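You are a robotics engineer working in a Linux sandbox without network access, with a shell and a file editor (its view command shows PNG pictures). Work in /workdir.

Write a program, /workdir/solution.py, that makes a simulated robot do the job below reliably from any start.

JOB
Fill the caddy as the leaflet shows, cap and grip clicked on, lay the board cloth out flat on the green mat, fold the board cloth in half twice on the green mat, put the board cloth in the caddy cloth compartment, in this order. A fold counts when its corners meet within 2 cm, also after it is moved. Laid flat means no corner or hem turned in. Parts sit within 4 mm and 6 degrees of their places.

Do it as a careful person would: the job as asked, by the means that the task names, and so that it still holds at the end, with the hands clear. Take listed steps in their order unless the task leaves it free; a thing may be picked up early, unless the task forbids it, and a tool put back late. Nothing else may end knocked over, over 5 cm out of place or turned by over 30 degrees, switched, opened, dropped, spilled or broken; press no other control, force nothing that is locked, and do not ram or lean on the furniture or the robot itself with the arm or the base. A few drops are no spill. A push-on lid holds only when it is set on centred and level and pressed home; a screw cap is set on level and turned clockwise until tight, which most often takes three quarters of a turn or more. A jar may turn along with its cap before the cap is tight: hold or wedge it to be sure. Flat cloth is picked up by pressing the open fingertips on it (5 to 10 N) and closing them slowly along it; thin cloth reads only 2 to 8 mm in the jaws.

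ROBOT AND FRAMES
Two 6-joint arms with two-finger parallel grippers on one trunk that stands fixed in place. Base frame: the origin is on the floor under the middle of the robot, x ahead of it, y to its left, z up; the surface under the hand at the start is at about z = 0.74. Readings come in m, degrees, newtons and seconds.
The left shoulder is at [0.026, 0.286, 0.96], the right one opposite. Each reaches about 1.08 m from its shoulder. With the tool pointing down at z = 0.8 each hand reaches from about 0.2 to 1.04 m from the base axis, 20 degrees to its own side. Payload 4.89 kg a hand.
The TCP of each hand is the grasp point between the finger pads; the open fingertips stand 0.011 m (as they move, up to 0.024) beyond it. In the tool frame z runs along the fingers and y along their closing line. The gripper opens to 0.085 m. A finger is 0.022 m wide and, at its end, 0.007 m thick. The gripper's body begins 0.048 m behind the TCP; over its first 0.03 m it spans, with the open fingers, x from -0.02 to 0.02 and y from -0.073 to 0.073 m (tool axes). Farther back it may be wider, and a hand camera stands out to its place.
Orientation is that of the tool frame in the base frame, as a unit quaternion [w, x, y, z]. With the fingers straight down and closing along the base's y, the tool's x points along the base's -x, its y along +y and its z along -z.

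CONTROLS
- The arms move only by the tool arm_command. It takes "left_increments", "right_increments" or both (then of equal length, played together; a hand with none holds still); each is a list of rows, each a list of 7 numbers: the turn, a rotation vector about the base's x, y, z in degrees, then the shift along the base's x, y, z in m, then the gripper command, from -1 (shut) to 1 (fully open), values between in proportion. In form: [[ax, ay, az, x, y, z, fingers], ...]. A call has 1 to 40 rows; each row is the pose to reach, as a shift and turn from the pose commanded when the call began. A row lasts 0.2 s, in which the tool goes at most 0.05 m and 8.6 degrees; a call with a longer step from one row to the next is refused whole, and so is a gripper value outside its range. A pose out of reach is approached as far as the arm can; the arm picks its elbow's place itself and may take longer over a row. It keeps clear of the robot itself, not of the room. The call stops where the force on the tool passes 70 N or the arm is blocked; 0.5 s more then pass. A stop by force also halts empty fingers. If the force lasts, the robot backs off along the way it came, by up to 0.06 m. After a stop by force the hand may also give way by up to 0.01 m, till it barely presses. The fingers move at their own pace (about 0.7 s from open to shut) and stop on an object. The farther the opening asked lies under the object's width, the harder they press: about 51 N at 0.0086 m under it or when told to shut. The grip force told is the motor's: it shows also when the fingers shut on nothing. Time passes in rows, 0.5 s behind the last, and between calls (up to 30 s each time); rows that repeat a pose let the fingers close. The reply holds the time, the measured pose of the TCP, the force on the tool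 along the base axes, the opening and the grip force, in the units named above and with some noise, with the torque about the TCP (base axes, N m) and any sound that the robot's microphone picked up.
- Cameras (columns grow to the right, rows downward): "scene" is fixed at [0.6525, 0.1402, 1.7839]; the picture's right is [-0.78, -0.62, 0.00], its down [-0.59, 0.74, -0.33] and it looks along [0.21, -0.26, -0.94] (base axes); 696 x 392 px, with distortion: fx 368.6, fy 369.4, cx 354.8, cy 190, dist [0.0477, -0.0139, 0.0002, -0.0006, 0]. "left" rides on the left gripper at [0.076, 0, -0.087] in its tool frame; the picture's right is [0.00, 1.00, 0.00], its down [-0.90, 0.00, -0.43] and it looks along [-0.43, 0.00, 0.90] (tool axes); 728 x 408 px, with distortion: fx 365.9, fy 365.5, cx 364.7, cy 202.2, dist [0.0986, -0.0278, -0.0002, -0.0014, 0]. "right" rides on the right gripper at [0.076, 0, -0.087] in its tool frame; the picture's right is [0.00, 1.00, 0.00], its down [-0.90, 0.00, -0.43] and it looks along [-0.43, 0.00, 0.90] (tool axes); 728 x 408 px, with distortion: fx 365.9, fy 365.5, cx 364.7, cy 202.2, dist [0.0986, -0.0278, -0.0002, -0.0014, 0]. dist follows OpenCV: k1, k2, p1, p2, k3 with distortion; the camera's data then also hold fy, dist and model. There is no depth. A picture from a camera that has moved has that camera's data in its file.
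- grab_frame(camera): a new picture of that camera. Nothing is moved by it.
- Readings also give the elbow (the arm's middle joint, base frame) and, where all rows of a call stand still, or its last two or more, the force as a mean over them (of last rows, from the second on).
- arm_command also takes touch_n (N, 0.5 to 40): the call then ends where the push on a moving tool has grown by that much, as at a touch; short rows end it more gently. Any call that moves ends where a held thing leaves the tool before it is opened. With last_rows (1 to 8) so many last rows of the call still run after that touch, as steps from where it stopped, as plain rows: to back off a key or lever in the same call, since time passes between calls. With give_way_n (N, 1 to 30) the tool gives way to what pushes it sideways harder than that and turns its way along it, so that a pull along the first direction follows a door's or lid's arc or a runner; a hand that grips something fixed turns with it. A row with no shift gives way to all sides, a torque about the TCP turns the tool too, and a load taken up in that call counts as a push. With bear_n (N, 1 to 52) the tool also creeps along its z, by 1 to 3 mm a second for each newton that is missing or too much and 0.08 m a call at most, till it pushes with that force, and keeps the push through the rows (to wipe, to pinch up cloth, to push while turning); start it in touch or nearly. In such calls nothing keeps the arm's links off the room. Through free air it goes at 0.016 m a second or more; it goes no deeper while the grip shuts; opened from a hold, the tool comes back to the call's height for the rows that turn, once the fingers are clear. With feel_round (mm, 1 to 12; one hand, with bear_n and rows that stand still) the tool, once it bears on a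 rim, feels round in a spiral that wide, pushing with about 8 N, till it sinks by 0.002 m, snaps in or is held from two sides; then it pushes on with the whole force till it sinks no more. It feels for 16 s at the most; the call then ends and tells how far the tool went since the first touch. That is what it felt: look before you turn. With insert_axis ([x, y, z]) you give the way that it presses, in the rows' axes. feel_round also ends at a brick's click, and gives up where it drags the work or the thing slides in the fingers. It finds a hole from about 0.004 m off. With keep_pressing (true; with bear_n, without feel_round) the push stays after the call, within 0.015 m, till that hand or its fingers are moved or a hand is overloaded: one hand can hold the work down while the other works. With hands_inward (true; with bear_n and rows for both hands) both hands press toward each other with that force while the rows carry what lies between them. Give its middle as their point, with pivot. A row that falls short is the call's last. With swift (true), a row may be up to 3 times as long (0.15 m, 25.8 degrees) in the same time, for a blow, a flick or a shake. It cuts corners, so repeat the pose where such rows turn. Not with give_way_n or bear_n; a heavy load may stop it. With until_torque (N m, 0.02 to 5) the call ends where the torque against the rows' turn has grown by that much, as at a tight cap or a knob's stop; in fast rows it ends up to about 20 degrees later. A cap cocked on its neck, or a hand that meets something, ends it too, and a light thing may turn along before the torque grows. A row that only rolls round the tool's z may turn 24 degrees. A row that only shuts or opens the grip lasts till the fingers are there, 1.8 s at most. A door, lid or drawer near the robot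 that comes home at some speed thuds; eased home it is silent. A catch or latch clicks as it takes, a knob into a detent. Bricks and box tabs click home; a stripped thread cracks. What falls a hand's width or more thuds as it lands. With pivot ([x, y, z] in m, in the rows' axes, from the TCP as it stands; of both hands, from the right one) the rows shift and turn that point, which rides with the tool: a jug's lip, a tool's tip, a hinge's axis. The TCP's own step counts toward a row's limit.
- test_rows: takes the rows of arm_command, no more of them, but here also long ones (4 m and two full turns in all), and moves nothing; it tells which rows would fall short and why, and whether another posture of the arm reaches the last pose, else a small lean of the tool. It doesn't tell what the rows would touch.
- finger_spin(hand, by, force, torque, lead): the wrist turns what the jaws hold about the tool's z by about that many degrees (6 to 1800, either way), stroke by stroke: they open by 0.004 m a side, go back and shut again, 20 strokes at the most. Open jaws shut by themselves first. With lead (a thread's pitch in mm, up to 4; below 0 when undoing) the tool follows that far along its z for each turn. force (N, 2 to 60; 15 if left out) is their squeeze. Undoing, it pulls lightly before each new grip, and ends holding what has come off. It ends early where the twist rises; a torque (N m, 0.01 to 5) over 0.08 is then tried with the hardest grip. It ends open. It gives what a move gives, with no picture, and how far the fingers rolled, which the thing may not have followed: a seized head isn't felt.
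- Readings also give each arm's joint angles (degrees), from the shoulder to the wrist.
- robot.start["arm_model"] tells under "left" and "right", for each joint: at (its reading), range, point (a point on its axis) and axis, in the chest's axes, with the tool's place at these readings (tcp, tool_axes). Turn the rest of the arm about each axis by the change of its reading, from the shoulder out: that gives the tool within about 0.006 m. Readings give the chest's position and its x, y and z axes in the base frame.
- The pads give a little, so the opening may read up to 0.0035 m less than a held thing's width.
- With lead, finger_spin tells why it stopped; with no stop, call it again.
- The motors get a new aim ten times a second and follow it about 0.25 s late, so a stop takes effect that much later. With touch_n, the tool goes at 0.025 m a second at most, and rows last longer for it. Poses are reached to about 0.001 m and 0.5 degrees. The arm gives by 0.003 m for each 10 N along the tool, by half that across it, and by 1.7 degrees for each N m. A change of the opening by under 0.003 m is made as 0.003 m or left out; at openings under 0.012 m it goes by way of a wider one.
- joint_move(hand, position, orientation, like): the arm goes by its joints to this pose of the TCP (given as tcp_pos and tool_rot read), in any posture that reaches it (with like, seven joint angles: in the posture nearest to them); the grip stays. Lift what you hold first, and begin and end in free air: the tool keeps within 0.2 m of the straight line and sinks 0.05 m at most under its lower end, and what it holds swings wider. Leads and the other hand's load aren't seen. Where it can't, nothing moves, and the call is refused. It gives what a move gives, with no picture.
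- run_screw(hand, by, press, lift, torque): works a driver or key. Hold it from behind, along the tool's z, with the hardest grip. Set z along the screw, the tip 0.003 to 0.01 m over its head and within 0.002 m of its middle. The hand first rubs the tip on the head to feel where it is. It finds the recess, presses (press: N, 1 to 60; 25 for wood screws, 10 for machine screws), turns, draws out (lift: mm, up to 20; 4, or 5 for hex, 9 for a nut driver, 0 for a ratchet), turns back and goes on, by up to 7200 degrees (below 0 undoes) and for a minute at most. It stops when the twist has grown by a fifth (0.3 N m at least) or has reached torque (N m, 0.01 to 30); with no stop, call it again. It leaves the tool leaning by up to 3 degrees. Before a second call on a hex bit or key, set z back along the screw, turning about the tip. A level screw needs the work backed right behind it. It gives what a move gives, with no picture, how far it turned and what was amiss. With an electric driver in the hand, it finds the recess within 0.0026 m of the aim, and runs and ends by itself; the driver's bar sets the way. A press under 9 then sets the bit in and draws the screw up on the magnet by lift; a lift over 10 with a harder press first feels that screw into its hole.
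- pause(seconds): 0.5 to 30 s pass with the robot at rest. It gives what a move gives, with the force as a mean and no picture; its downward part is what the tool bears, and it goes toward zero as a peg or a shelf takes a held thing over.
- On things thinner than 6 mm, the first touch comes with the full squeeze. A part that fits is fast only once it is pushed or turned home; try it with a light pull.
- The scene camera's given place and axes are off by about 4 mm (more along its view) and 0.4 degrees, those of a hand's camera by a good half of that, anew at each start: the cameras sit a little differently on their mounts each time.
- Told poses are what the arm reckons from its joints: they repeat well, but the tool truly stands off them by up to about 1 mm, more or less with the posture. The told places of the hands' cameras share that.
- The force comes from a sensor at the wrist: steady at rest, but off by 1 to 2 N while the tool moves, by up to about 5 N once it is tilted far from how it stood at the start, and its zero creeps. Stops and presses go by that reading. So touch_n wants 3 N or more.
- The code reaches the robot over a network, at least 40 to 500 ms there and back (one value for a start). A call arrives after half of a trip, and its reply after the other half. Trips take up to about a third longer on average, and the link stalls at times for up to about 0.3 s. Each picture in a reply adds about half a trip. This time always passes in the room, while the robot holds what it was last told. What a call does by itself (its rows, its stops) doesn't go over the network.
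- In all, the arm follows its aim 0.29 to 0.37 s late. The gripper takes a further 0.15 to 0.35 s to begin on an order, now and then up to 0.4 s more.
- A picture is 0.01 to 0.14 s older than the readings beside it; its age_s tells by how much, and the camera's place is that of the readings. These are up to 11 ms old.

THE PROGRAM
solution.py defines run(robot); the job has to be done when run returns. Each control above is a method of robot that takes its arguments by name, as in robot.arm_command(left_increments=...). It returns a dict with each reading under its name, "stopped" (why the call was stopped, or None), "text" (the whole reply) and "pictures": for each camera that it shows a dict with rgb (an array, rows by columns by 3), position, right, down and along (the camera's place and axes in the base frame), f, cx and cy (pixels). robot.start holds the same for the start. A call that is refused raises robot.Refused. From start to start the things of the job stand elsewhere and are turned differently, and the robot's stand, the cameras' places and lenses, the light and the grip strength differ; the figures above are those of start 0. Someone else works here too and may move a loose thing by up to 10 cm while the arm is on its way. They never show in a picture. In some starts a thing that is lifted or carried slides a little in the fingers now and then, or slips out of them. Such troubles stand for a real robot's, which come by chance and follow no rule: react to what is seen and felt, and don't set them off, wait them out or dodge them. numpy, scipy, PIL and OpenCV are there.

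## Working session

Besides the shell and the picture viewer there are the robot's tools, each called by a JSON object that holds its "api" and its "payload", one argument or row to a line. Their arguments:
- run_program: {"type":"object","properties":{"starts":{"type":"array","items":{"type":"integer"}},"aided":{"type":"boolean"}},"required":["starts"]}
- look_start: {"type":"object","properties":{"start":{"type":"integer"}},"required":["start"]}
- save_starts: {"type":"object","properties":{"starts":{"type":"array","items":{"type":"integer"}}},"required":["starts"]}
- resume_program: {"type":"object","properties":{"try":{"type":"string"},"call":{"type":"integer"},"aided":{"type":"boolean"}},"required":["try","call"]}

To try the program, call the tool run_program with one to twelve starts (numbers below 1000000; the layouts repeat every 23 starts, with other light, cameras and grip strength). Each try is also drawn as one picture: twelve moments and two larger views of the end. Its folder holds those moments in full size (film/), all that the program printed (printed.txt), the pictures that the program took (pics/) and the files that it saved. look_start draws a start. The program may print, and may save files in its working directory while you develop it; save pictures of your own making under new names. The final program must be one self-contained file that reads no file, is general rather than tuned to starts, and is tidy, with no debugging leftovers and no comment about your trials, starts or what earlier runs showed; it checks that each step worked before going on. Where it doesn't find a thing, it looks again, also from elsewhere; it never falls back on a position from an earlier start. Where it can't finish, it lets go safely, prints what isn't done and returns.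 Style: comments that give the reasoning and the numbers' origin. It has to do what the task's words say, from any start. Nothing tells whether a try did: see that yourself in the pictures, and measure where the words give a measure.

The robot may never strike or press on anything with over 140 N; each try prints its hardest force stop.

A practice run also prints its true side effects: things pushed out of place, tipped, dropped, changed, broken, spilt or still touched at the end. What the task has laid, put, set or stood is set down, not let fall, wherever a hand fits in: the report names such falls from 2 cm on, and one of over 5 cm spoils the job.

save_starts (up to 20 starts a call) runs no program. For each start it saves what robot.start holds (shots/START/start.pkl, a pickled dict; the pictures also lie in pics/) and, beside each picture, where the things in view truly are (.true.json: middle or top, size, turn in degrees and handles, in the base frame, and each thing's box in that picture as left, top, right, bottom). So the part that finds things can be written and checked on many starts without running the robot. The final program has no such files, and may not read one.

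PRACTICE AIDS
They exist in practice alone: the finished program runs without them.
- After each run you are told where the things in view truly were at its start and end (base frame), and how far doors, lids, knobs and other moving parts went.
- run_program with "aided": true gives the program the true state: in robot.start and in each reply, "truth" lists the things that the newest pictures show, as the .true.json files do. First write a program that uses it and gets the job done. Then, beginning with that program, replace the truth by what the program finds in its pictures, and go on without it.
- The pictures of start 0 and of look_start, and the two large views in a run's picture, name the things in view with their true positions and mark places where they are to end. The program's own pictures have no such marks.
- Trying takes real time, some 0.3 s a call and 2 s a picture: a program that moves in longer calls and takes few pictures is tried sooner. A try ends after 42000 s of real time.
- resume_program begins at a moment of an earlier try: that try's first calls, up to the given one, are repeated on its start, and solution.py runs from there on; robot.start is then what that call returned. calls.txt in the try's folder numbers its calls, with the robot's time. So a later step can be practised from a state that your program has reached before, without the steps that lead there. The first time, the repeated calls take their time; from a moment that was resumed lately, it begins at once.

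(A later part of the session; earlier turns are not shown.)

```bash
cd /workdir; cat src/a_base.py src/e_shape.py; cat dev/b.sh; cat src/t_cloth.py src/t_all.py src/z_dbg.py
```

```text
"""Fill the board-care caddy, then spread, fold and stow the board cloth.

Lengths are in metres, angles in degrees, forces in newtons, all in the base frame.
A pose is a pair (position, rotation matrix).
"""
from collections import namedtuple
from itertools import permutations

import cv2
import numpy as np
from scipy.optimize import linear_sum_assignment
from scipy.spatial.transform import Rotation
np.set_printoptions(precision=4, suppress=True, linewidth=170)  #DBG

LEFT, RIGHT = HANDS = ('left', 'right')
SIDE = {LEFT: -1, RIGHT: 1}
TABLE = 0.74
UP = np.array([0., 0., 1.])


class Trouble(Exception):
    """A step that did not work, even after it was tried again."""


# ---------------------------------------------------------------- geometry

def unit(v):
    v = np.asarray(v, float)
    return v / np.maximum(np.linalg.norm(v, axis=-1, keepdims=True), 1e-12)


def norm(v):
    return np.linalg.norm(v, axis=-1)


def turn(vector):
    return Rotation.from_rotvec(vector, degrees=True).as_matrix()


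def turn_of(R):
    return Rotation.from_matrix(R).as_rotvec(degrees=True)


def rx(angle):
    return turn(np.multiply.outer(angle, [1., 0., 0.]))


def ry(angle):
    return turn(np.multiply.outer(angle, [0., 1., 0.]))


def rz(angle):
    return turn(np.multiply.outer(angle, UP))


def at(xy, z):
    return np.array([xy[0], xy[1], z], float)


def bearing(v):
    return np.degrees(np.arctan2(v[1], v[0]))


def heading(angle):
    return np.array([np.cos(np.radians(angle)), np.sin(np.radians(angle))])


def wrap(angle, period=360):
    return (angle + period / 2) % period - period / 2


def grid(*axes):
    """Every combination of the given values, one to a row."""
    return np.stack(np.meshgrid(*axes, indexing='ij'), -1).reshape(-1, len(axes)).astype(float)


def tool(spin=0., lean=0., roll=0.):
    """Fingers down, leaning toward the bearing `spin`, with the camera on the side behind."""
    return rz(spin) @ ry(-np.asarray(lean)) @ rx(roll) @ np.diag([-1., 1., -1.])


# ---------------------------------------------------------------- the arms' shape

# From robot.start["arm_model"]: the first joints stand here, upper arm and forearm span 0.817,
# the wrist is set off by 0.134 and 0.1, and the TCP lies 0.242 beyond it.
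BASE = {LEFT: np.array([0.06, 0.42, 0.96]), RIGHT: np.array([0.06, -0.42, 0.96])}
MAX_STRETCH, MAX_ROLL = 0.806, 172
CAMERA, SIGHT = np.array([0.076, 0., -0.087]), unit([-0.43, 0., 0.90])
OPEN = 0.085


def wrist(hand, p, z):
    """The wrist's centre, the normal of the arm's plane and the middle wrist joint's axis."""
    centre = p - 0.242 * z
    d = centre - BASE[hand]
    offset = np.arcsin(np.minimum(0.134 / np.hypot(d[..., 0], d[..., 1]), 1))
    swing = np.arctan2(d[..., 1], d[..., 0]) - SIDE[hand] * offset
    normal = np.stack([-np.sin(swing), np.cos(swing), 0 * swing], -1)
    return centre, normal, unit(np.cross(z, normal))


def posture(hand, p, R):
    """How far the arm is stretched, and how far its last joint is rolled."""
    z, x = R[..., 2], R[..., 0]
    centre, normal, axis = wrist(hand, p, z)
    stretch = norm(centre - 0.1 * axis - SIDE[hand] * 0.134 * normal - BASE[hand])
    return stretch, np.degrees(np.arctan2((np.cross(axis, x) * z).sum(-1), -(axis * x).sum(-1)))


def in_reach(hand, p, R):
    stretch, roll = posture(hand, p, R)
    return (stretch < MAX_STRETCH) & (abs(roll) < MAX_ROLL)


def rolled(hand, p, z, roll):
    """The orientation that has its fingers along z and the last joint at that roll."""
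    x = turn(-z * roll) @ -wrist(hand, p, z)[2]
    return np.stack([x, np.cross(z, x), z], -1)


def tip(gap):
    """How far the fingertips stand beyond the TCP: they swing on 57 mm links, 11 to 24.5 mm."""
    return -0.0323 + np.sqrt(0.057 ** 2 - (gap / 2 - 0.005) ** 2)


def clearance(hand, p, R, gap, balls):
    """For each pose, the least room between the hand or forearm and the balls (x, y, z, radius)."""
    if not len(balls):
        return np.ones(len(p))
    X = balls[:, :3].astype(np.float32)
    q = ((X - p[:, None]) @ R).astype(np.float32)
    q[..., 1] = abs(q[..., 1])

    def box(low, high):
        return norm(np.maximum(np.maximum(np.float32(low) - q, q - np.float32(high)), 0))

    def link(a, b):
        d, e = X - a[:, None], (b - a)[:, None]
        share = np.clip((d * e).sum(-1) / (e * e).sum(-1), 0, 1)
        return norm(d - share[..., None] * e) - 0.045

    centre, normal, axis = wrist(hand, p, R[..., 2])
    bend = centre - 0.1 * axis
    forearm = bend - SIDE[hand] * 0.134 * normal
    barrel = np.hypot(np.maximum(norm(q[..., :2]) - 0.039, 0),
                      np.maximum(abs(q[..., 2] + 0.18) - 0.105, 0))
    room = np.min([box([-0.011, gap / 2, -0.03], [0.011, gap / 2 + 0.012, tip(gap)]),  # fingers
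                   box([-0.02, 0, -0.08], [0.02, gap / 2 + 0.03, -0.03]),              # knuckles
                   box([0.03, 0, -0.125], [0.10, 0.022, -0.07]),                       # camera
                   box([-0.056, 0, -0.128], [0, 0.018, -0.084]),                       # plug box
                   barrel, link(centre + 0.02 * axis, bend), link(bend, forearm),
                   link(forearm, forearm + 0.2 * unit(BASE[hand] - forearm))], 0)
    return (room - balls[:, 3]).min(1)


def lowest(p, R, gap):
    """The height of the hand's lowest point."""
    corners = np.vstack([grid([-0.011, 0.011], [-gap / 2 - 0.007, gap / 2 + 0.007], [tip(gap)]),
                         grid([-0.02, 0.02], [-gap / 2 - 0.03, gap / 2 + 0.03], [-0.03]),
                         grid([-0.056, 0.10], [-0.022, 0.022], [-0.075]),
                         grid([-0.04, 0.04], [-0.04, 0.04], [-0.08, -0.28])])
    return p[..., 2] + (R[..., 2, :] @ corners.T).min(-1)


# ---------------------------------------------------------------- moving

class Arms:
    """Moves to poses in the base frame, on top of the robot's rows of increments."""

    def __init__(self, robot):
        self.robot, self.last = robot, robot.start
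        self.gap = {hand: OPEN for hand in HANDS}   # the openings asked for
        self.heard = ''

    def pos(self, hand):
        return np.array(self.last[hand + '_tcp_pos'])

    def rot(self, hand):
        return Rotation.from_quat(np.roll(self.last[hand + '_tool_rot'], -1)).as_matrix()

    def pose(self, hand):
        return self.pos(hand), self.rot(hand)

    def opening(self, hand):
        return self.last[hand + '_finger_gap']

    def force(self, hand):
        return np.array(self.last.get(hand + '_mean force', self.last[hand + '_force']))

    def torque(self, hand):
        return np.array(self.last[hand + '_wrist_torque'])

    def send(self, paths, gaps=None, **options):
        """Play one pose to a row for each hand. True if every row was reached."""
        gaps, done = gaps or {}, 0
        count = len(next(iter(paths.values())))
        finished = True
        while done < count and finished:
            rows = {}
            for hand, path in paths.items():
                p0, R0 = self.pose(hand)
                rows[hand] = []
                for k in range(done, min(done + 40, count)):
                    swing = turn_of(path[k][1] @ R0.T)
                    if norm(swing) > 165:   # a rotation vector would jump at half a turn
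                        break
                    gap = gaps[hand][k] if hand in gaps else self.gap[hand]
                    rows[hand].append([*map(float, swing), *map(float, path[k][0] - p0),
                                       float(np.clip(2 * gap / OPEN - 1, -1, 1))])
            size = min(map(len, rows.values()))
            self.last = self.robot.arm_command(
                **{hand + '_increments': rows[hand][:size] for hand in rows}, **options)
            done += size
            self.heard += ''.join(line for line in self.last['text'].splitlines() if 'heard' in line)
            finished = not self.last['stopped'] and 'out of reach' not in self.last['text']
            self.tell(options)  #DBG
        self.gap.update({hand: gaps[hand][-1] for hand in gaps})
        return finished

    def tell(self, options):  #DBG
        for l in self.last['text'].split('\n'):  #DBG
            if 'force on the tool changed' in l or ('touch_n' in options and 'touch' in l and 'sound' not in l): continue  #DBG
            if any(w in l for w in ('reach', 'sound', 'heard', 'stopped', 'click', 'went', 'left the')): dbg('   !', self.last['time'], l[:230])  #DBG

    def go(self, ways, step=0.045, hold=0, ease=False, **options):
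        """Move each hand through its poses in straight lines, `step` to a row.

        The last joint's roll is blended, so that it never winds past its end. `hold` rows of
        standing still follow. An orientation of None keeps the one before.
        """
        ways = {hand: [way] if isinstance(way, tuple) else way for hand, way in ways.items()}
        paths = {hand: [] for hand in ways}
        now = {hand: self.pose(hand) for hand in ways}
        for leg in zip(*ways.values()):
            goal = {hand: (np.array(p, float), now[hand][1] if R is None else R)
                    for hand, (p, R) in zip(ways, leg)}
            rolls = {hand: (posture(hand, *now[hand])[1], posture(hand, *goal[hand])[1])
                     for hand in ways}
            count = 1
            for hand in ways:
                length = norm(goal[hand][0] - now[hand][0])
                swing = np.degrees(np.arccos(min(1, now[hand][1][:, 2] @ goal[hand][1][:, 2])))
                # A row may turn by 8.6 degrees; the arm's own swing adds to the roll.
                count = max(count, length / step,
                            (abs(rolls[hand][1] - rolls[hand][0]) + swing) / 7.5 + 15 * length)
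            count = int(np.ceil(count * (1.5 if ease else 1)))
            for hand in ways:
                (p0, R0), (p1, R1), (roll0, roll1) = now[hand], goal[hand], rolls[hand]
                for t in np.arange(1, count + 1) / count:
                    t = t * t * (3 - 2 * t) if ease else t
                    p, z = p0 + t * (p1 - p0), unit(R0[:, 2] + t * (R1[:, 2] - R0[:, 2]))
                    paths[hand].append((p, rolled(hand, p, z, roll0 + t * (roll1 - roll0))))
            now = goal
        return self.send({hand: path + path[-1:] * hold for hand, path in paths.items()}, **options)

    def move(self, hand, *poses, **options):
        return self.go({hand: list(poses)}, **options)

    def travel(self, hand, *poses):
        """Move through free air, and come to rest."""
        if not self.move(hand, *poses, hold=1) and self.last['stopped']:
            raise Trouble(f'the {hand} hand was stopped on its way')

    def shift(self, hand, by, **options):
        return self.move(hand, (self.pos(hand) + by, None), **options)

    def grip(self, gaps, rows=1, hold=0, **options):
        """Bring the jaws to these openings, evenly over so many rows."""
        steps = {hand: [*np.linspace(self.gap[hand], gap, rows + 1)[1:], *[gap] * hold]
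                 for hand, gap in gaps.items()}
        return self.send({hand: [self.pose(hand)] * (rows + hold) for hand in gaps}, steps, **options)

    def picture(self, camera):
        reply = self.robot.grab_frame(camera=camera)
        self.truth = reply.get('truth')  #DBG
        keep(self, reply['pictures'][camera], camera)  #DBG
        return reply['pictures'][camera]
# ---------------------------------------------------------------- seeing the cloth

CLOTH = 0.297   # its side, measured when it lies flat
NEAR_RIGHT, NEAR_LEFT, FAR_LEFT, FAR_RIGHT = range(4)
Corner = namedtuple('Corner', 'xy angle into index')


class Outline:
    """The cloth's border as seen from above: anticlockwise, with a point to a millimetre."""

    def __init__(self, plan, mask):
        found = cv2.findContours(np.uint8(mask), cv2.RETR_EXTERNAL, cv2.CHAIN_APPROX_NONE)[0]
        cells = max(found, key=cv2.contourArea)[:, 0]
        self.area = cv2.contourArea(cells) * plan.cell ** 2
        xy = plan.xy[cells[:, 1], cells[:, 0]]
        xy = (np.roll(xy, 1, 0) + xy + np.roll(xy, -1, 0)) / 3
        length = np.cumsum(norm(xy - np.roll(xy, 1, 0)))
        self.xy = np.stack([np.interp(np.arange(0, length[-1], 0.001), length, xy[:, k], period=length[-1])
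                            for k in (0, 1)], 1)
        self.middle = (self.xy.min(0) + self.xy.max(0)) / 2
        self.quad = self.four_sides()

    def corners(self):
        """Where the border turns sharply outward."""
        behind, ahead = (unit(np.roll(self.xy, k, 0) - self.xy) for k in (22, -22))
        angle = (bearing(behind.T) - bearing(ahead.T)) % 360
        sharpest = np.min([np.roll(angle, k) for k in range(-15, 16)], 0)
        return [Corner(self.xy[k], angle[k], unit(behind[k] + ahead[k]), k)
                for k in np.flatnonzero((angle < 150) & (angle == sharpest))]

    def depth(self, xy):
        """How far inside the border a point lies."""
        return cv2.pointPolygonTest(np.float32(1000 * self.xy), tuple(1000. * xy), True) / 1000

    def hems(self):
        """Stretches of the border that may be one whole hem, each with how unlike that it looks."""
        for a, b in permutations(self.corners(), 2):
            stretch = np.roll(self.xy, -a.index, 0)[:(b.index - a.index) % len(self.xy)]
            arc, chord = 0.001 * len(stretch), norm(a.xy - b.xy)
            odd = sum(max(abs(corner.angle - 88) - 10, 0) for corner in (a, b))
            yield abs(arc - CLOTH) / 0.03 + (arc - chord) / 0.02 + odd / 50, stretch

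    def four_sides(self):
        """Where straight lines along its four sides meet, whether or not the cloth gets there."""
        middle, along = rectangle(self.xy)
        R = rz(wrap(along, 90))[:2, :2]
        local = (self.xy - middle) @ R
        share = local / abs(local).max(0)
        lines = []
        for axis, way in ((1, -1), (0, -1), (1, 1), (0, 1)):
            side = local[(way * share[:, axis] > 0) & (abs(share[:, 1 - axis]) < 0.8)]
            slope, offset = np.polyfit(side[:, 1 - axis], side[:, axis], 1)
            lines.append(([1, -slope] if axis == 0 else [-slope, 1], offset))
        return middle + np.array([np.linalg.solve([a[0], b[0]], [a[1], b[1]])
                                  for a, b in zip(lines, lines[1:] + lines[:1])]) @ R.T

    @property
    def sides(self):
        """The lengths of the near, left, far and right side."""
        return norm(np.roll(self.quad, -1, 0) - self.quad)

    @property
    def missing(self):
        """How far the cloth falls short of each of those four corners."""
        return norm(self.quad[:, None] - self.xy).min(1)

    def inside(self, corner, by):
        """The point that lies so far from both sides at that corner."""
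        return self.quad[corner] + by * unit(self.quad[[corner - 1, corner - 3]] - self.quad[corner]).sum(0)

    def crossing(self, start, way):
        """Where a line from a point on the cloth leaves it."""
        off = self.xy - start
        ahead = off @ way
        return start + way * ahead[(ahead > 0) & (norm(off - ahead[:, None] * way) < 0.012)].mean()
#!/bin/bash
/workdir/dev/build.sh a_base.py z_dbg.py b_things.py c_see.py c_eyes.py d_kit.py e_shape.py f_cloth.py "$@"
def run(robot):
    arms = Arms(robot); eyes = Eyes(arms); kit = Kit(arms, eyes)
    try:
        arms.go(PARK, hold=1); eyes.find_mat(eyes.snap('scene'))
        t = [t for t in arms.truth if t['name'] == 'kit caddy'][0]
        eyes.things['caddy'] = Thing('caddy', at(t['centre'], TABLE + 0.001), rz(t['yaw']))
        try: kit.park_caddy()
        except Trouble: pass
        Cloth(arms, eyes, kit).put_away()
        print('DONE')
    except Trouble as e:
        print('TROUBLE', e)
    arms.go(PARK)
def run(robot):
    arms = Arms(robot); eyes = Eyes(arms); kit = Kit(arms, eyes)
    try:
        eyes.survey(); kit.fill(); kit.park_caddy()
        dbg('KIT %.0f' % arms.last['time'], loud=True)
        pickle.dump(dict(things=[(k, t.name, t.p, t.R, [(c.name, c.p, c.R, c.sunk) for c in t.contents]) for k, t in eyes.things.items()], mounts=eyes.mounts, mat=eyes.mat.p, fixed=eyes.fixed), open('eyes.pkl', 'wb'))
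        Cloth(arms, eyes, kit).put_away()
        print('DONE')
    except Trouble as e:
        print('TROUBLE', e)
    arms.go(PARK)
import pickle, os  #DBG
_LOG = []  #DBG
_N = [0]  #DBG
def dbg(*a, loud=False):  #DBG
    line = ' '.join(('%.4f' % x if isinstance(x, float) else str(x)) for x in a)  #DBG
    open('log.txt', 'a').write(line + '\n')  #DBG
    if loud: print(line)  #DBG
def keep(arms, pic, camera):  #DBG
    _N[0] += 1; name = 'v%03d_%s' % (_N[0], camera)  #DBG
    cv2.imwrite(name + '.png', pic['rgb'][:, :, ::-1])  #DBG
    pickle.dump(dict({k: v for k, v in pic.items() if k != 'rgb'}, truth=arms.truth, camera=camera, state={k: v for k, v in arms.last.items() if k.startswith(('left', 'right', 'time'))}), open(name + '.pkl', 'wb'))  #DBG
    dbg('  pic', name, arms.last['time'])  #DBG
```

```bash
cd /workdir; cat src/c_eyes.py src/c_see.py
```

```text
# ---------------------------------------------------------------- finding things

PARK = {LEFT: (np.array([0.55, 0.55, 1.02]), tool()), RIGHT: (np.array([0.55, -0.45, 1.02]), tool())}
TABLE_EDGE = 0.585
FOUND = 0.6     # true outlines match to 0.75 or more, wrong ones to 0.5 at the most


def sight(hand, target, spin, distance):
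    """The pose whose camera looks at the target from as nearly above as the arm can reach."""
    away = unit((target - BASE[hand]) * [1, 1, 0])
    for slant in range(0, 51, 5):
        swing = turn(slant * np.cross(away, UP))
        R = swing @ tool(spin, -20)     # the target shows above the fingers
        p = target + distance * swing @ UP - R @ CAMERA
        if in_reach(hand, p, R):
            break
    return p, R


def caddy_guesses(pictures, plan):
    """Its grey gives the caddy within 2 cm; the pattern of holes and dots does the rest."""
    grey = plan.votes(pictures, 'grey', TABLE + CADDY_TOP)
    smooth = plan.blur(grey, 0.002)
    marks = np.array([mark.mean(0)[:2] for mark in CADDY_MARKS])
    between = np.vstack([marks[:8] + [0.018, 0], marks[:4] + [0, 0.016],
                         ring(0.026, 0, *BOTTLE_HOLE[:2], count=8)[:, :2]])
    shifts = np.arange(-0.024, 0.025, 0.003)
    for patch in plan.patches(grey > 0.5, 0.02, 0.025)[:2]:
        middle, along = rectangle(patch)
        for yaw in (along - 90, along + 90):
            poses = grid(shifts, shifts, np.arange(-9, 10, 1.5)) + [*middle, yaw]
            turned = rz(poses[:, 2])[:, :2, :2].transpose(0, 2, 1)
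            score = (plan.read(smooth, poses[:, None, :2] + between @ turned).mean(1)
                     - plan.read(smooth, poses[:, None, :2] + marks @ turned).mean(1))
            for pose in poses[np.argsort(-score)[[0, 5, 20]]]:
                yield Thing('caddy', at(pose, TABLE + 0.001), rz(pose[2]))  # partly on the 2 mm mat


def part_guesses(name, pictures, plan):
    """Rough poses for a part, standing or lying, from where the pictures have its colour."""
    shape = SHAPES[name]
    radius, top = shape.width / 2, shape.outline[:, 2].max()
    if shape.plain:
        # Pictures from different sides agree on the colour only where the part stands.
        votes = np.mean([plan.votes(pictures, shape.colour, TABLE + z) for z in shape.plain], 0)
        for xy in plan.peaks(plan.blur(votes, 0.6 * radius) - plan.blur(votes, 2 * radius), 6, 0.008):
            yield (Thing(name, at(xy, TABLE + RACK_FLOOR), sunk=RACK_TOP - 0.003) if name in PENS
                   else Thing(name, at(xy, TABLE)))
    mask = plan.votes(pictures, shape.colour, TABLE + (top if shape.length else radius)) > 0.5
    if shape.length:    # thin dark walls and shadows must not be taken for a piece of it
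        mask = cv2.morphologyEx(np.uint8(mask), cv2.MORPH_OPEN, plan.disc(0.012))
    for patch in plan.patches(mask, 0.3 * shape.width * (shape.length or top), 0.012)[:5]:
        middle, along = rectangle(patch)
        if shape.length:
            yield Thing(name, at(middle, TABLE), rz(along))
        else:
            for R in rz([along, along + 180]) @ ry(90):
                yield Thing(name, at(middle, TABLE + radius) - R[:, 2] * top / 2, R)


def cap_first(pen, pictures):
    """A fallen pen's outline fits either way round; its white ring tells which."""
    other = pen.posed(pen.place([0, 0, pen.shape.height]), pen.R @ rx(180)).rated(pen.match, pen.views)

    def whiteness(thing):
        band = thing.place(ring(0.003, PEN_BAND, count=6))[None]
        return sum(picture.sample(picture.project(band)).min(-1).min() for picture in pictures)

    return max(pen, other, key=whiteness)


class Eyes:
    """Keeps track of where things are. The kit is seen with the right hand's camera."""

    def __init__(self, arms):
        self.arms = arms
        self.mounts = {camera: np.zeros(6) for camera in (*HANDS, 'scene')}
        self.things = {}    # the caddy and the loose parts
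        self.load = None    # what the right hand holds, in the tool's frame
        self.fixed = np.empty((0, 4))   # balls for the pens' rack and the leaflet
        self.mat = self.dots = None

    def snap(self, camera):
        arms = self.arms
        hand = (*arms.pose(camera), arms.opening(camera)) if camera in HANDS else None
        return Picture(arms.picture(camera), self.mounts[camera], hand)

    def look(self, hand, target, spin, distance):
        self.arms.travel(hand, sight(hand, target, spin, distance))
        return self.snap(hand)

    def around(self, hand, target, distance, spins=(-70, 0, 70), aside=0.):
        """Pictures of a spot from several sides, beginning with the side that is nearest."""
        if posture(hand, *self.arms.pose(hand))[1] * posture(hand, *sight(hand, target, spins[-1], distance))[1] > 0:
            spins = spins[::-1]
        return [self.look(hand, target + at(aside * heading(spin), 0), spin, distance) for spin in spins]

    def everything(self, *skip):
        things = list(self.things.values())
        if 'caddy' in self.things:
            things += self.things['caddy'].carried()
        return [thing for thing in things if thing.name not in skip]

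    def obstacles(self, *skip):
        return np.vstack([self.fixed, *(thing.balls() for thing in self.everything(*skip))])

    def fit(self, thing, pictures, freedom=STANDING, **options):
        others = list(self.things.values()) if thing.name == 'caddy' else self.everything()
        if self.load and len(pictures) == 1:
            others.append(self.load.out_of(*self.arms.pose(RIGHT)))
        return fit(thing, pictures, freedom, others, **options)

    def on_mat(self, p, margin):
        return (abs((p - self.mat.p) @ self.mat.R)[..., :2] < MAT_HALF + margin).all(-1)

    # ---- searching

    def kit_plan(self):
        return Plan([TABLE_EDGE, self.mat.p[1] - 0.9], [1.22, self.mat.p[1] + 0.25], 0.003)

    def sweep(self):
        """Overlapping pictures of the table from the mat's middle to its right end."""
        return [self.look(RIGHT, np.array([0.87, self.mat.p[1] + y, TABLE]), spin, 0.39) for y, spin in
                [(-0.68, 90), (-0.5, 90), (-0.32, 90), (-0.14, 90), (-0.14, -90), (-0.42, -90)]]

    def search(self, name, pictures, plan, also=(), reaches=(10, 6, 3, 2.5)):
        """The pose that explains the pictures best, or None."""
        if name == 'caddy':
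            contents = self.things[name].contents if name in self.things else ()
            guesses = [Thing(name, guess.p, guess.R, contents=contents) for guess in caddy_guesses(pictures, plan)]
        else:
            taken = [thing.balls() for thing in self.everything(name, 'caddy')]
            guesses = [guess for guess in part_guesses(name, pictures, plan)
                       if all(room_between(guess.balls(), balls) > -0.012 for balls in taken)] + [*also]

        def worth(thing):
            return thing.match * min(thing.views / 1.2, 1) ** 0.5

        fits = sorted((self.fit(guess, pictures, STANDING if guess.upright else LYING, reaches=reaches)
                       for guess in guesses), key=worth)
        if fits and name != 'caddy' and worth(fits[-1]) < 0.8:     # it may lean on something
            # On the caddy's wall, that lifts its middle by 0.02 and tips it by 20 degrees.
            leaning = [self.fit(guess.moved(np.array([0, 0, 0.02 * abs(way), *(20 * way * guess.across)])),
                                pictures, ANY_WAY, reaches=(14, 10, 6, 4, 3, 2.5))
                       for guess in fits[-3:] for way in (0, -1, 1)]
            fits += [thing for thing in sorted(leaning, key=worth) if worth(thing) > worth(fits[-1]) + 0.12]
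        dbg('  search', name, ['%.2f/%.1f' % (f.match, f.views) for f in fits[::-1][:4]], fits[-1].p if fits else None, fits[-1].R[2, 2] if fits else None)  #DBG
        if not fits or worth(fits[-1]) < FOUND:
            return None
        best = fits[-1]
        return cap_first(best, pictures) if name in PENS and not best.upright else best

    def find(self, name, also=()):
        """Look for a thing where it was, then all over the kit's side of the table."""
        found = None
        if name in self.things:
            spot = self.things[name].place([0, 0.1, 0] if name == 'caddy' else [0, 0, 0])
            pictures = self.around(RIGHT, at(spot, TABLE + 0.02), 0.36, aside=0.06)
            found = self.search(name, pictures, self.kit_plan(), also)
        found = found or self.search(name, self.sweep(), self.kit_plan(), also)
        if not found:
            raise Trouble(f'the {name} is nowhere to be seen')
        self.things[name] = found
        self.audit(name)  #DBG
        return found

    def check(self, name, picture):
        """Whether the picture has a thing about where it was; if so, its place is brought up to date."""
        before = self.things[name]
        now = self.fit(before, [picture], reaches=(10, 6, 3, 2.5))
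        dbg('  check', name, 'match %.2f views %.2f' % (now.match, now.views), ((now.p - before.p) * 1000).round(1), '%.1f' % wrap(now.yaw - before.yaw))  #DBG
        if now.views < (2.5 if name == 'caddy' else 0.3):
            return True     # too little of it is in view to say otherwise
        if now.match >= FOUND:
            self.things[name] = now
        self.audit(name)  #DBG
        return now.match >= FOUND

    def audit(self, name, thing=None, tag='audit'):  #DBG
        thing = thing or self.things[name]; key = {'caddy': 'caddy', 'pad': 'pad', 'grip': 'grip', 'bottle': 'bottle', 'cap': 'cap'}.get(name, 'pen')  #DBG
        c = thing.place([0, 0, 0.018 if name == 'caddy' else 0.0115 if name == 'pad' else thing.shape.height / 2])  #DBG
        t = min((t for t in self.arms.truth or () if t['name'].endswith(key) and 'centre' in t), key=lambda t: norm(t['centre'] - c), default=None)  #DBG
        if t: e = c - t['centre']; dbg('   ', tag, name, 'err', (e * 1000).round(1), 'tilt', t['tilt'], 'yaw %.1f' % wrap(thing.yaw - t['yaw'], 180) if key in ('caddy', 'pad', 'grip') else '', 'BAD' if norm(e) > 0.003 else '')  #DBG

    # ---- the first look

    def find_mat(self, scene):
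        plan = Plan([TABLE_EDGE, -0.5], [1.2, 0.8], 0.003)
        patches = plan.patches(plan.votes([scene], 'mat', MAT_Z) > 0.5, 0.03, 0.01)
        if not patches:
            raise Trouble('the mat is nowhere to be seen')
        # The caddy may hide much of its right side, so the guess goes by the left and far edges.
        corner = np.percentile(patches[0], 99.5, axis=0)
        self.mat = fit(Thing('mat', at(corner - MAT_HALF, MAT_Z)), [scene], STANDING)

    def find_leaflet(self, scene):
        """Its print gives the line on which the leaflet stands; from there it leans back by 35 degrees."""
        plan = Plan(self.mat.p[:2] + [MAT_HALF[0] + 0.01, -0.7], [1.3, self.mat.p[1] + 0.4], 0.004)
        for thing in self.everything():
            balls = thing.balls()[:, None]
            scene.cover(scene.free, np.vstack(balls[..., :3] + (balls[..., 3:] + 0.015) * ring(1, 0, count=8)))
        ink = plan.votes([scene], 'ink', TABLE)
        for patch in plan.patches(cv2.dilate(ink, plan.disc(0.035)), 0.03, 0.01)[:1]:
            xy = patch[plan.read(ink, patch) > 0]
            # Of the lines that touch the print from in front, the foot is the nearest to its middle.
            R = min(rz(np.arange(-20, 21)), key=lambda R: -np.percentile((xy - xy.mean(0)) @ R[:2, 0], 1))
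            depth, along = (xy @ R[:2, :2]).T
            foot = np.percentile(depth, 1) - 0.015
            span = along[depth < foot + 0.11]
            y, z = grid(np.arange(span.min() - 0.02, span.max() + 0.03, 0.03), np.arange(0.01, 0.27, 0.03)).T
            centres = np.c_[foot + 0.02 + 0.7 * z, y, TABLE + z] @ R.T
            self.fixed = np.vstack([self.fixed, np.c_[centres, np.full(len(z), 0.02)]])

    def read_dots(self, pictures):
        """Which pen goes into which hole."""
        spots = self.things['caddy'].place(DOTS)[None]
        votes = np.array([sum(looks(SHAPES[pen].colour, picture.sample(picture.project(spots)))[0]
                              & (picture.sample(picture.project(spots), picture.free)[0] > 0)
                              for picture in pictures) for pen in PENS])
        self.dots = [PENS[k] for k in linear_sum_assignment(-votes.T)[1]]

    def survey(self):
        self.arms.go(PARK, hold=1)
        scene = self.snap('scene')
        self.find_mat(scene)
        pictures, plan = self.sweep(), self.kit_plan()
        caddy = self.search('caddy', pictures, plan, reaches=(10, 6, 5)) or self.find('caddy')
        # Close-ups of the holes from three sides tell how the camera sits on its mount.
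        pictures += self.around(RIGHT, caddy.place([0, 0.11, CADDY_TOP]), 0.25, (-90, 0, 90))
        self.things['caddy'] = fit(caddy, pictures, STANDING, reaches=(8, 5, 3, 2.5, 2.5), calibrate=True)
        self.read_dots(pictures)
        # Things of a colour of their own come first; they then rule out wrong guesses for the others.
        parts = ('grip', *PENS[1:], 'pad', 'bottle', PENS[0], 'cap')
        for name in parts:
            found = self.search(name, pictures, plan)
            if found:
                self.things[name] = found
        for name in parts:
            self.things[name] = self.fit(self.things[name], pictures) if name in self.things else self.find(name)
        feet = np.array([self.things[pen].p[:2] for pen in PENS])
        middle, along = rectangle(feet)
        reach = norm(feet - middle).max() + 0.009
        rack = [[*(middle + t * heading(along)), TABLE + 0.015, 0.019] for t in np.linspace(-reach, reach, 13)]
        self.fixed = np.array(rack)
        self.find_leaflet(scene)
# ---------------------------------------------------------------- pictures

def looks(colour, rgb):
    """Which pixels have this colour. They are scaled so that the bare table reads 1, 1, 1.

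    On that scale the grip reads 1.1, 0.87, 0.24, the cloth 0.88, 0.46, 0.21, the bottle
    0.28, 0.69, 0.68, the mat 0.29, 0.46, 0.39, the caddy 0.72, 0.75, 0.8 and the pad 0.3.
    """
    total = rgb.sum(-1) + 0.05
    r, g, b = (rgb[..., k] / total for k in range(3))
    return {
        'yellow': lambda: (g - b > 0.15) & (g > 0.66 * r) & (r > g),
        'orange': lambda: (r - g > 0.12) & (g - b > 0.03) & (g < 0.68 * r),
        'red': lambda: (r - g > 0.2) & (g - b < 0.06),
        'green': lambda: (g - b > 0.13) & (g - r > 0.15),
        'blue': lambda: b - np.maximum(r, g) > 0.12,
        'teal': lambda: (b - r > 0.145) & (g - r > 0.13) & (b - g < 0.08),
        'mat': lambda: (g - r > 0.07) & (b - r < 0.16) & (g - b > 0.02) & (g - b < 0.15),
        'black': lambda: (total < 1.55) & (abs(g - r) < 0.06) & (abs(b - g) < 0.06),
        'ink': lambda: total < 1.9,
        'grey': lambda: (total > 1.2) & (b - r > 0.018) & (b - r < 0.08) & (abs(2 * g - r - b) < 0.04),
    }[colour]()


def tint(colour, rgb):
    """How much of the colour there is: 0 for any grey, about 1 for the thing that has it."""
    r, g, b = np.moveaxis(rgb, -1, 0) / (rgb.sum(-1) + 0.05)
    return {'yellow': (np.minimum(r, g) - b) / 0.23, 'teal': (np.minimum(g, b) - r) / 0.2,
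            'red': (r - np.maximum(g, b)) / 0.45, 'green': (g - np.maximum(r, b)) / 0.2,
            'blue': (b - np.maximum(r, g)) / 0.35, 'mat': (g - r) / 0.16}[colour]


def border(colour, inside, outside):
    """Whether a step from one colour to the next can be the border of a thing of that colour."""
    if colour == 'mark':    # a hole or a dot, in the caddy's plain top
        return (inside.min(-1) < 0.8 * outside.min(-1)) & (outside.min(-1) > 0.7 * outside.max(-1))
    if colour == 'black':   # also against the mat, and against the caddy's shaded walls
        return (looks('ink', inside) & (inside.min(-1) > 0.7 * inside.max(-1))
                & ((outside.sum(-1) > 1.3 * inside.sum(-1)) | looks('mat', outside)))
    # Glossy sides, seen at a glance, keep only a third of their colour.
    return (tint(colour, inside) > 0.27) & (tint(colour, outside) < 0.55 * tint(colour, inside))


class Picture:
    """A camera's picture. `mount` is that camera's error: three shifts, three turns."""

    def __init__(self, data, mount, hand=None):
        self.data, self.mount = data, mount
        self.axes = np.stack([data['right'], data['down'], data['along']], 1)
        rgb = cv2.GaussianBlur(data['rgb'].astype(np.float32), (0, 0), 0.7)
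        plain = rgb[rgb.min(2) > 0.7 * rgb.max(2)]
        level = plain.sum(1)
        low, high = np.percentile(level, [65, 92])
        self.rgb = rgb / np.median(plain[(level >= low) & (level <= high)], 0)
        self.size = np.array(rgb.shape[1::-1])
        self.free = np.ones(rgb.shape[:2], np.uint8)    # not covered by the hand's own fingers
        if hand:
            p, R, gap = hand
            for side in (-1, 1):
                pad = grid([-0.012, 0.012], [gap / 2 - 0.001, gap / 2 + 0.009], [tip(gap) + 0.001, -0.02])
                link = np.vstack([grid([-0.013, 0.013], [gap / 2 - 0.001, gap / 2 + 0.019], [tip(gap) - 0.022]),
                                  grid([-0.021, 0.021], [gap / 2 - 0.008, gap / 2 + 0.02], [tip(gap) - 0.04]),
                                  grid([-0.021, 0.021], [gap / 2 - 0.02, 0.075], [-0.06])])
                for points in (pad, link):
                    self.cover(self.free, p + points * [1, side, 1] @ R.T)

    @property
    def eye(self):
        return self.data['position'] + self.axes @ self.mount[:3]

    def rays(self, X, nudge=0):
        """Points in the camera's own frame."""
        mount = self.mount + nudge
        return ((X - self.data['position']) @ self.axes - mount[:3]) @ turn(mount[3:])

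    def project(self, X, nudge=0):
        d = self.rays(np.asarray(X, float), nudge)
        x, y = (d[..., k] / np.maximum(d[..., 2], 1e-3) for k in (0, 1))
        k1, k2, p1, p2, _ = self.data['dist']
        r2 = np.minimum(x * x + y * y, 2.)    # the lens's formula turns back outside the picture
        k = 1 + r2 * (k1 + r2 * k2)
        u = x * k + 2 * p1 * x * y + p2 * (r2 + 2 * np.minimum(x * x, 2))
        v = y * k + 2 * p2 * x * y + p1 * (r2 + 2 * np.minimum(y * y, 2))
        return np.stack([self.data['f'] * u + self.data['cx'],
                         self.data['fy'] * v + self.data['cy']], -1).clip(-3000, 3000)

    def cover(self, mask, X):
        cv2.fillConvexPoly(mask, cv2.convexHull(self.project(X).round().astype(np.int32)), 0)

    def sample(self, uv, image=None):
        uv = uv.astype(np.float32)
        return cv2.remap(self.rgb if image is None else image, uv[..., 0], uv[..., 1], cv2.INTER_LINEAR)

    def outline(self, thing, points, colour, reach, free):
        """Points of a convex piece's outline, their normals, and how far off the picture has them."""
        d = self.rays(thing.place(points))
        if d[:, 2].min() < 0.02:
            return None
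        flat = self.data['f'] * d[:, :2] / d[:, 2:]
        a = cv2.convexHull(flat.astype(np.float32), returnPoints=False)[:, 0]
        b = np.roll(a, -1)
        ends = np.cumsum(norm(flat[b] - flat[a]))
        along = np.arange(0.5, ends[-1], 3.)
        k = np.searchsorted(ends, along)
        share = 1 - (ends[k] - along) / norm(flat[b] - flat[a])[k]
        local = points[a[k]] + share[:, None] * (points[b[k]] - points[a[k]])
        normal = unit(flat[b] - flat[a])[k] @ [[0, -1], [1, 0]]
        uv = self.project(thing.place(local))
        shown = self.sample(uv[:, None] + normal[:, None] * [[-3], [3]], free).min(1) > 0
        clear = local[:, 2] >= max(thing.sunk, thing.shape.foot if thing.shape and thing.R[2, 2] > 0.99 else -1)
        for low, high in thing.shape.printed if thing.shape else ():
            clear &= (local[:, 2] < low) | (local[:, 2] > high)
        shown &= clear
        if not shown.any():
            return None
        local, normal, uv = local[shown], normal[shown], uv[shown]
        t = np.arange(-reach - 2, reach + 2.1, 0.5)
        rgb = self.sample(uv[:, None] + normal[:, None] * t[:, None])
        step = norm(rgb[:, 6:-2] - rgb[:, 2:-6])
        t = t[4:-4]
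        score = step * border(colour, rgb[:, :-8], rgb[:, 8:]) * np.exp(-0.5 * (t / reach) ** 2)
        # The edge lies at the middle of the steepest stretch.
        near = abs(t - t[score.argmax(1)][:, None]) < 1.6
        weight = near * np.maximum(step - 0.5 * (step * near).max(1, keepdims=True), 0) + 1e-9
        offset = (weight * t).sum(1) / weight.sum(1)
        found = score.max(1) > 0.015
        if colour == 'black':   # a line of shadow is dark as well, but only for a pixel or two
            found &= border(colour, *self.sample(uv[:, None] + normal[:, None] * (offset[:, None] + [-6, 2])[..., None]).swapaxes(0, 1))
        return local, normal, np.where(found, offset, np.nan), shown.sum() / clear.sum()


# How far a fit may move a thing from its first guess: three shifts, three turns.
STANDING = (0.05, 0.05, 1e-5, 0.005, 0.005, 20)
LYING = (0.05, 0.05, 0.003, 0.5, 0.5, 20)           # on the table, the mat or the caddy's floor
ANY_WAY = (0.05, 0.05, 0.02, 20, 20, 20)
IN_HAND = (0.0003, 0.0003, 0.01, 0.2, 0.2, 0.2)     # what slides, slides down


def fit(thing, pictures, freedom, others=(), reaches=(8, 5, 3, 2.5), calibrate=False):
    """Move a thing until its outline lies on the pictures' edges.

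    `others` may hide it. With `calibrate` the camera's mount is fitted too. The result has
    `match`, the share of its outline in view that lies on an edge, and `views`, the sum over
    the pictures and its pieces of the share that is in view.
    """
    frees = []
    for picture in pictures:
        frees.append(picture.free.copy())
        for other in [*others, *thing.carried()]:
            if other.hides(thing, picture.eye):
                picture.cover(frees[-1], other.place(other.shape.outline))
        for bottle in (other for other in [thing, *others] if other.name == 'bottle'):
            picture.cover(frees[-1], bottle.place(BOTTLE_NECK))
    # The mounts are off by some 2.5 mm and 0.25 degrees.
    sigma = np.array([*freedom, *([0.003] * 3 + [0.3] * 3 if calibrate else [])])
    nudges = np.diag(np.tile([1e-4] * 3 + [0.05] * 3, len(sigma) // 6))
    total = np.zeros(len(sigma))
    for reach in reaches:
        slopes, offsets, views = [], [], []
        for picture, free in zip(pictures, frees):
            found = [picture.outline(thing, points, colour, reach, free) for points, colour in thing.pieces()]
            found = [f for f in found if f is not None]
            if found:
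                local, normal, offset = (np.concatenate([f[k] for f in found]) for k in range(3))
                uv = picture.project(thing.place(local))
                slopes.append(np.stack([
                    ((picture.project(thing.moved(n[:6]).place(local), n[6:] if calibrate else 0) - uv)
                     * normal).sum(1) / n.sum() for n in nudges], 1))
                offsets.append(offset)
                views.append(sum(f[3] for f in found))
        if not offsets:
            return thing.rated(0, 0)
        J, r = np.vstack(slopes), np.concatenate(offsets)
        count, J, r = len(r), J[~np.isnan(r)], r[~np.isnan(r)]
        step = np.zeros(len(sigma))
        for scale in np.array([1, 0.5, 0.3, 0.3]) * reach:
            weight = 0.5 / (1 + ((r - J @ step) / scale) ** 2) ** 2
            step = np.linalg.solve(J.T * weight @ J + np.diag(sigma ** -2.),
                                   J.T @ (weight * r) - total / sigma ** 2)
        thing, total = thing.moved(step[:6]), total + step
        if calibrate:
            pictures[0].mount += step[6:]
    # Shadows and the gap round a seated part add some 0.7 mm to the picture's own blur.
    slack = 0.55 * reach + 0.0007 * pictures[-1].data['f'] / norm(thing.p - pictures[-1].eye)
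    return thing.rated(np.sum(abs(r - J @ step) < slack) / count, sum(views))


class Plan:
    """A grid over the table, on which pictures are laid as seen from straight above."""

    def __init__(self, low, high, cell):
        self.low, self.cell = np.array(low[:2], float), cell
        xs, ys = (np.arange(low[k], high[k], cell) for k in (0, 1))
        self.xy = grid(xs, ys).reshape(len(xs), len(ys), 2)

    def where(self, picture, z):
        return picture.project(np.dstack([self.xy, np.full(self.xy.shape[:2], z)]))

    def votes(self, pictures, colour, z):
        """For each cell, the share of the pictures that has the colour at this height."""
        yes, shown = 0, 0
        for picture in pictures:
            uv = self.where(picture, z)
            free = picture.sample(uv, picture.free) > 0
            yes, shown = yes + (looks(colour, picture.sample(uv)) & free), shown + 1. * free
        return (yes / np.maximum(shown, 1)).astype(np.float32)

    def read(self, image, xy):
        """The image's values at these places."""
        index = np.clip(((xy - self.low) / self.cell).round().astype(int), 0, np.array(image.shape) - 1)
        return image[index[..., 0], index[..., 1]]

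    def blur(self, image, width):
        return cv2.GaussianBlur(np.float32(image), (0, 0), width / self.cell)

    def disc(self, radius):
        size = 2 * round(radius / self.cell) + 1
        return cv2.getStructuringElement(cv2.MORPH_ELLIPSE, (size, size))

    def peaks(self, score, count, apart):
        top = (score == cv2.dilate(score, self.disc(apart))) & (score > 0.3 * score.max()) & (score > 0)
        return self.xy[top][np.argsort(-score[top])[:count]]

    def patches(self, mask, least, bridge):
        """The cells of each patch of at least that area, the largest first. Gaps are bridged."""
        mask = cv2.morphologyEx(np.uint8(mask), cv2.MORPH_CLOSE, self.disc(bridge / 2))
        _, labels, stats, _ = cv2.connectedComponentsWithStats(mask)
        areas = stats[1:, cv2.CC_STAT_AREA] * self.cell ** 2
        return [self.xy[labels == k + 1] for k in np.argsort(-areas) if areas[k] >= least]


def rectangle(xy):
    """The middle of the smallest rectangle round these points, and its long side's bearing."""
    corners = cv2.boxPoints(cv2.minAreaRect(xy.astype(np.float32)))
    return corners.mean(0), bearing(max(corners[1:3] - corners[:2], key=norm))
```

```bash
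cd /workdir; cat dev/e9.py | head -80; cat dev/rows.py; ls runs | tail -12; cat src/t_lib.py
```

```text
def run(robot):
    b=Bot(robot); y0=0.008
    w=0.259
    pose=lambda h,x,z,lean,tilt=0: tips([x,y0-SIDE[h]*w/2,z],turn([0,-tilt,0])@tool(SIDE[h]*90,lean))
    b.go(**{h:[pose(h,0.995,1.05,15,45)] for h in BASE},step=0.03,hold=3,ease=True)
    b.go(**{h:[pose(h,0.99,0.98,15,45),pose(h,0.88,0.84,15,20),pose(h,0.78,0.79,15,-15),pose(h,0.732,0.77,10,-30),pose(h,0.732,0.756,5,-30),pose(h,0.736,0.748,0,0)] for h in BASE},step=0.025,hold=1)
    b.go(**{h:pose(h,0.736,0.7425,0,0) for h in BASE},hold=2); print(b.force('left'),b.force('right'),tipof(b,'left'),tipof(b,'right'))
    n=6
    b.send({h:[(b.pos(h)+[-0.035*min(k,n)/n,0,-0.002-0.003*(min(k,n)/n)**2],b.rot(h)) for k in range(1,n+3)] for h in BASE},{h:[0.045*min(k,n)/n for k in range(1,n+3)] for h in BASE})
    print(b.force('left'),b.force('right'),b.opening('left'))
    cloth(b,'right','open')
    b.go(**{h:(b.pos(h)+[0.0,0,0.12],None) for h in BASE})
    c,C=cloth(b)
    mid={'left':(C[1]+C[2])[:2]/2+[0,-0.02],'right':(C[0]+C[3])[:2]/2+[0,0.02]}
    b.go(right=PARK['right'])
    T=look_cloth(b,'left',[0.80,y0],'flat')
    b.go(left=([0.8,0.14,0.9],tool(-90)),right=([0.8,-0.14,0.9],tool(90)))
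    pinch2(b,mid,{h:tool(SIDE[h]*90,10) for h in BASE})
    w=np.linalg.norm(tipof(b,'left')-tipof(b,'right')); yc=(tipof(b,'left')+tipof(b,'right'))[1]/2
    pose=lambda h,x,z,tilt=0: tips([x,yc-SIDE[h]*w/2,z],turn([0,-tilt,0])@tool(SIDE[h]*90,10))
    b.go(**{h:pose(h,0.87,0.90) for h in BASE},step=0.02,hold=2)
    cloth(b,'right','hang')
    b.go(**{h:[pose(h,0.87,0.885,10),pose(h,0.80,0.825,20),pose(h,0.73,0.77,40),pose(h,0.70,0.753,45)] for h in BASE},step=0.02,hold=1)
    b.grip(left=0.025,right=0.025,n=2)
    b.go(**{h:[(b.pos(h)-0.04*b.rot(h)[:,2],None),(b.pos(h)+[-0.03,0,0.12],None)] for h in BASE})
    b.go(right=PARK['right'])
    T=look_cloth(b,'left',[0.80,y0],'fold1'); print(T.C.tolist())
import sys,glob,cv2,numpy as np,re,os
# rows.py run scale maxcols starts... : the last top view of each look, one row a start
run,sc,mx=sys.argv[1],float(sys.argv[2]),int(sys.argv[3]); rows=[]
for s in sys.argv[4:]:
    d=f'/workdir/runs/{run}_start{s}'; fs=sorted(glob.glob(d+'/t0*.png')+glob.glob(d+'/t1*.png')); n=[int(f[-7:-4]) for f in fs]
    L=open(d+'/log.txt').read().split('\n'); keep=[]; cur=None
    for i,l in enumerate(L):
        m=re.match(r'  pic v(\d+)',l)
        if m: cur=int(m[1])
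        if l.startswith('  seen') and not (i+2<len(L) and L[i+1].startswith('  pic') and (L[i+2].startswith('TRUE look') or L[i+2].startswith('  seen'))): keep.append(cur)
    ims=[]
    for k in keep[:mx] if mx>0 else keep[mx:]:
        im=cv2.resize(cv2.imread(f'{d}/t{k:03d}.png')[50:550,50:550],None,fx=sc,fy=sc,interpolation=cv2.INTER_AREA); cv2.putText(im,f'{s}:{k}',(2,12),0,0.45,(0,0,255),1); ims.append(im)
    if ims: rows.append(np.hstack(ims))
W=max(r.shape[1] for r in rows)
cv2.imwrite('/workdir/dev/a.png',np.vstack([cv2.copyMakeBorder(r,0,0,0,W-r.shape[1],0) for r in rows]))
069_start0
069_start10
069_start2
069_start4
069_start7
069_start9
070_start0
070_start10
070_start2
070_start4
070_start7
070_start9
def tips(xyz, R, gap=0.):
    return np.array(xyz, float) - tip(gap) * R[:, 2], R
def tipof(arms, h): return arms.pos(h) + tip(0) * arms.rot(h)[:, 2]
def true_cloth(arms, tag='', cam='scene'):
    arms.picture(cam); t = [t for t in arms.truth if t['name'] == 'board cloth'][0]; C = np.array(t['own_corners'])
    dbg(tag, C.round(4).tolist(), t['lies_open'], t['top_z'], 'sides', norm(C - np.roll(C, 1, 0)).round(3), 'spread %.4f' % max(norm(a - b) for a in C for b in C), loud=True)
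    return C
def orange_outline(eyes, hand, c, dist=0.3, spin=-90, half=0.22):
    eyes.arms.gap[hand] = OPEN
    P = eyes.look(hand, at(c, 0.74), spin, dist); plan = Plan(np.array(c[:2]) - half, np.array(c[:2]) + half, 0.001)
    m = plan.votes([P], 'orange', 0.745) > 0.5
    cs = max(cv2.findContours(np.uint8(m), cv2.RETR_EXTERNAL, cv2.CHAIN_APPROX_NONE)[0], key=cv2.contourArea)[:, 0]
    return plan.xy[cs[:, 1], cs[:, 0]]
def drag(arms, pts, Rs, by, force, gap=0., step=0.008):
    for h in pts: arms.gap[h] = gap
    arms.go({h: [tips(at(pts[h], 0.83), Rs[h], gap), tips(at(pts[h], 0.765), Rs[h], gap)] for h in pts})
    for h in pts: arms.move(h, tips(at(pts[h], 0.735), Rs[h], gap), touch_n=4)
    p0 = {h: tipof(arms, h) for h in pts}
    arms.go({h: (arms.pos(h) + by[h], None) for h in pts}, step=step, hold=2, bear_n=force, insert_axis=[0, 0, -1])
    print('dragged', [(h, (tipof(arms, h) - p0[h]).round(4).tolist(), arms.force(h).tolist()) for h in pts], arms.last['time'])
    arms.go({h: (arms.pos(h) + [0, 0, 0.08], None) for h in pts})
class Pair:
    """Both hands as one rigid body, about the middle between their fingertips."""
    def __init__(s, arms, R0=None):
        s.arms = arms; T = {h: tipof(arms, h) for h in HANDS}; s.m = (T[LEFT] + T[RIGHT]) / 2
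        s.T = {h: T[h] - s.m for h in HANDS}; s.R = R0 or {h: arms.rot(h) for h in HANDS}
    def pose(s, h, x, y, z, tilt=0, spin=0):
        M = ry(-tilt) @ rz(spin); return tips(np.array([x, y, z]) + M @ s.T[h], M @ s.R[h])
    def go(s, stops, **kw): return s.arms.go({h: [s.pose(h, *q) for q in stops] for h in HANDS}, **kw)
def release(arms, by, gap, n=5, hands=HANDS):
    arms.send({h: [(arms.pos(h) + np.array(by) * min(k, n) / n, arms.rot(h)) for k in range(1, n + 3)] for h in hands}, {h: [gap * min(k, n) / n for k in range(1, n + 3)] for h in hands})
def edge(R, gap, xy, z):
    s = np.sign(-R[2, 0]) if abs(R[2, 0]) > 0.02 else 0
    return (at(xy, z) - tip(gap) * R[:, 2] - s * 0.011 * R[:, 0], R)
def init(robot):
    arms = Arms(robot)
    for h in HANDS: arms.gap[h] = arms.opening(h) if arms.opening(h) > 0.012 else 0
    return arms, Eyes(arms)
```

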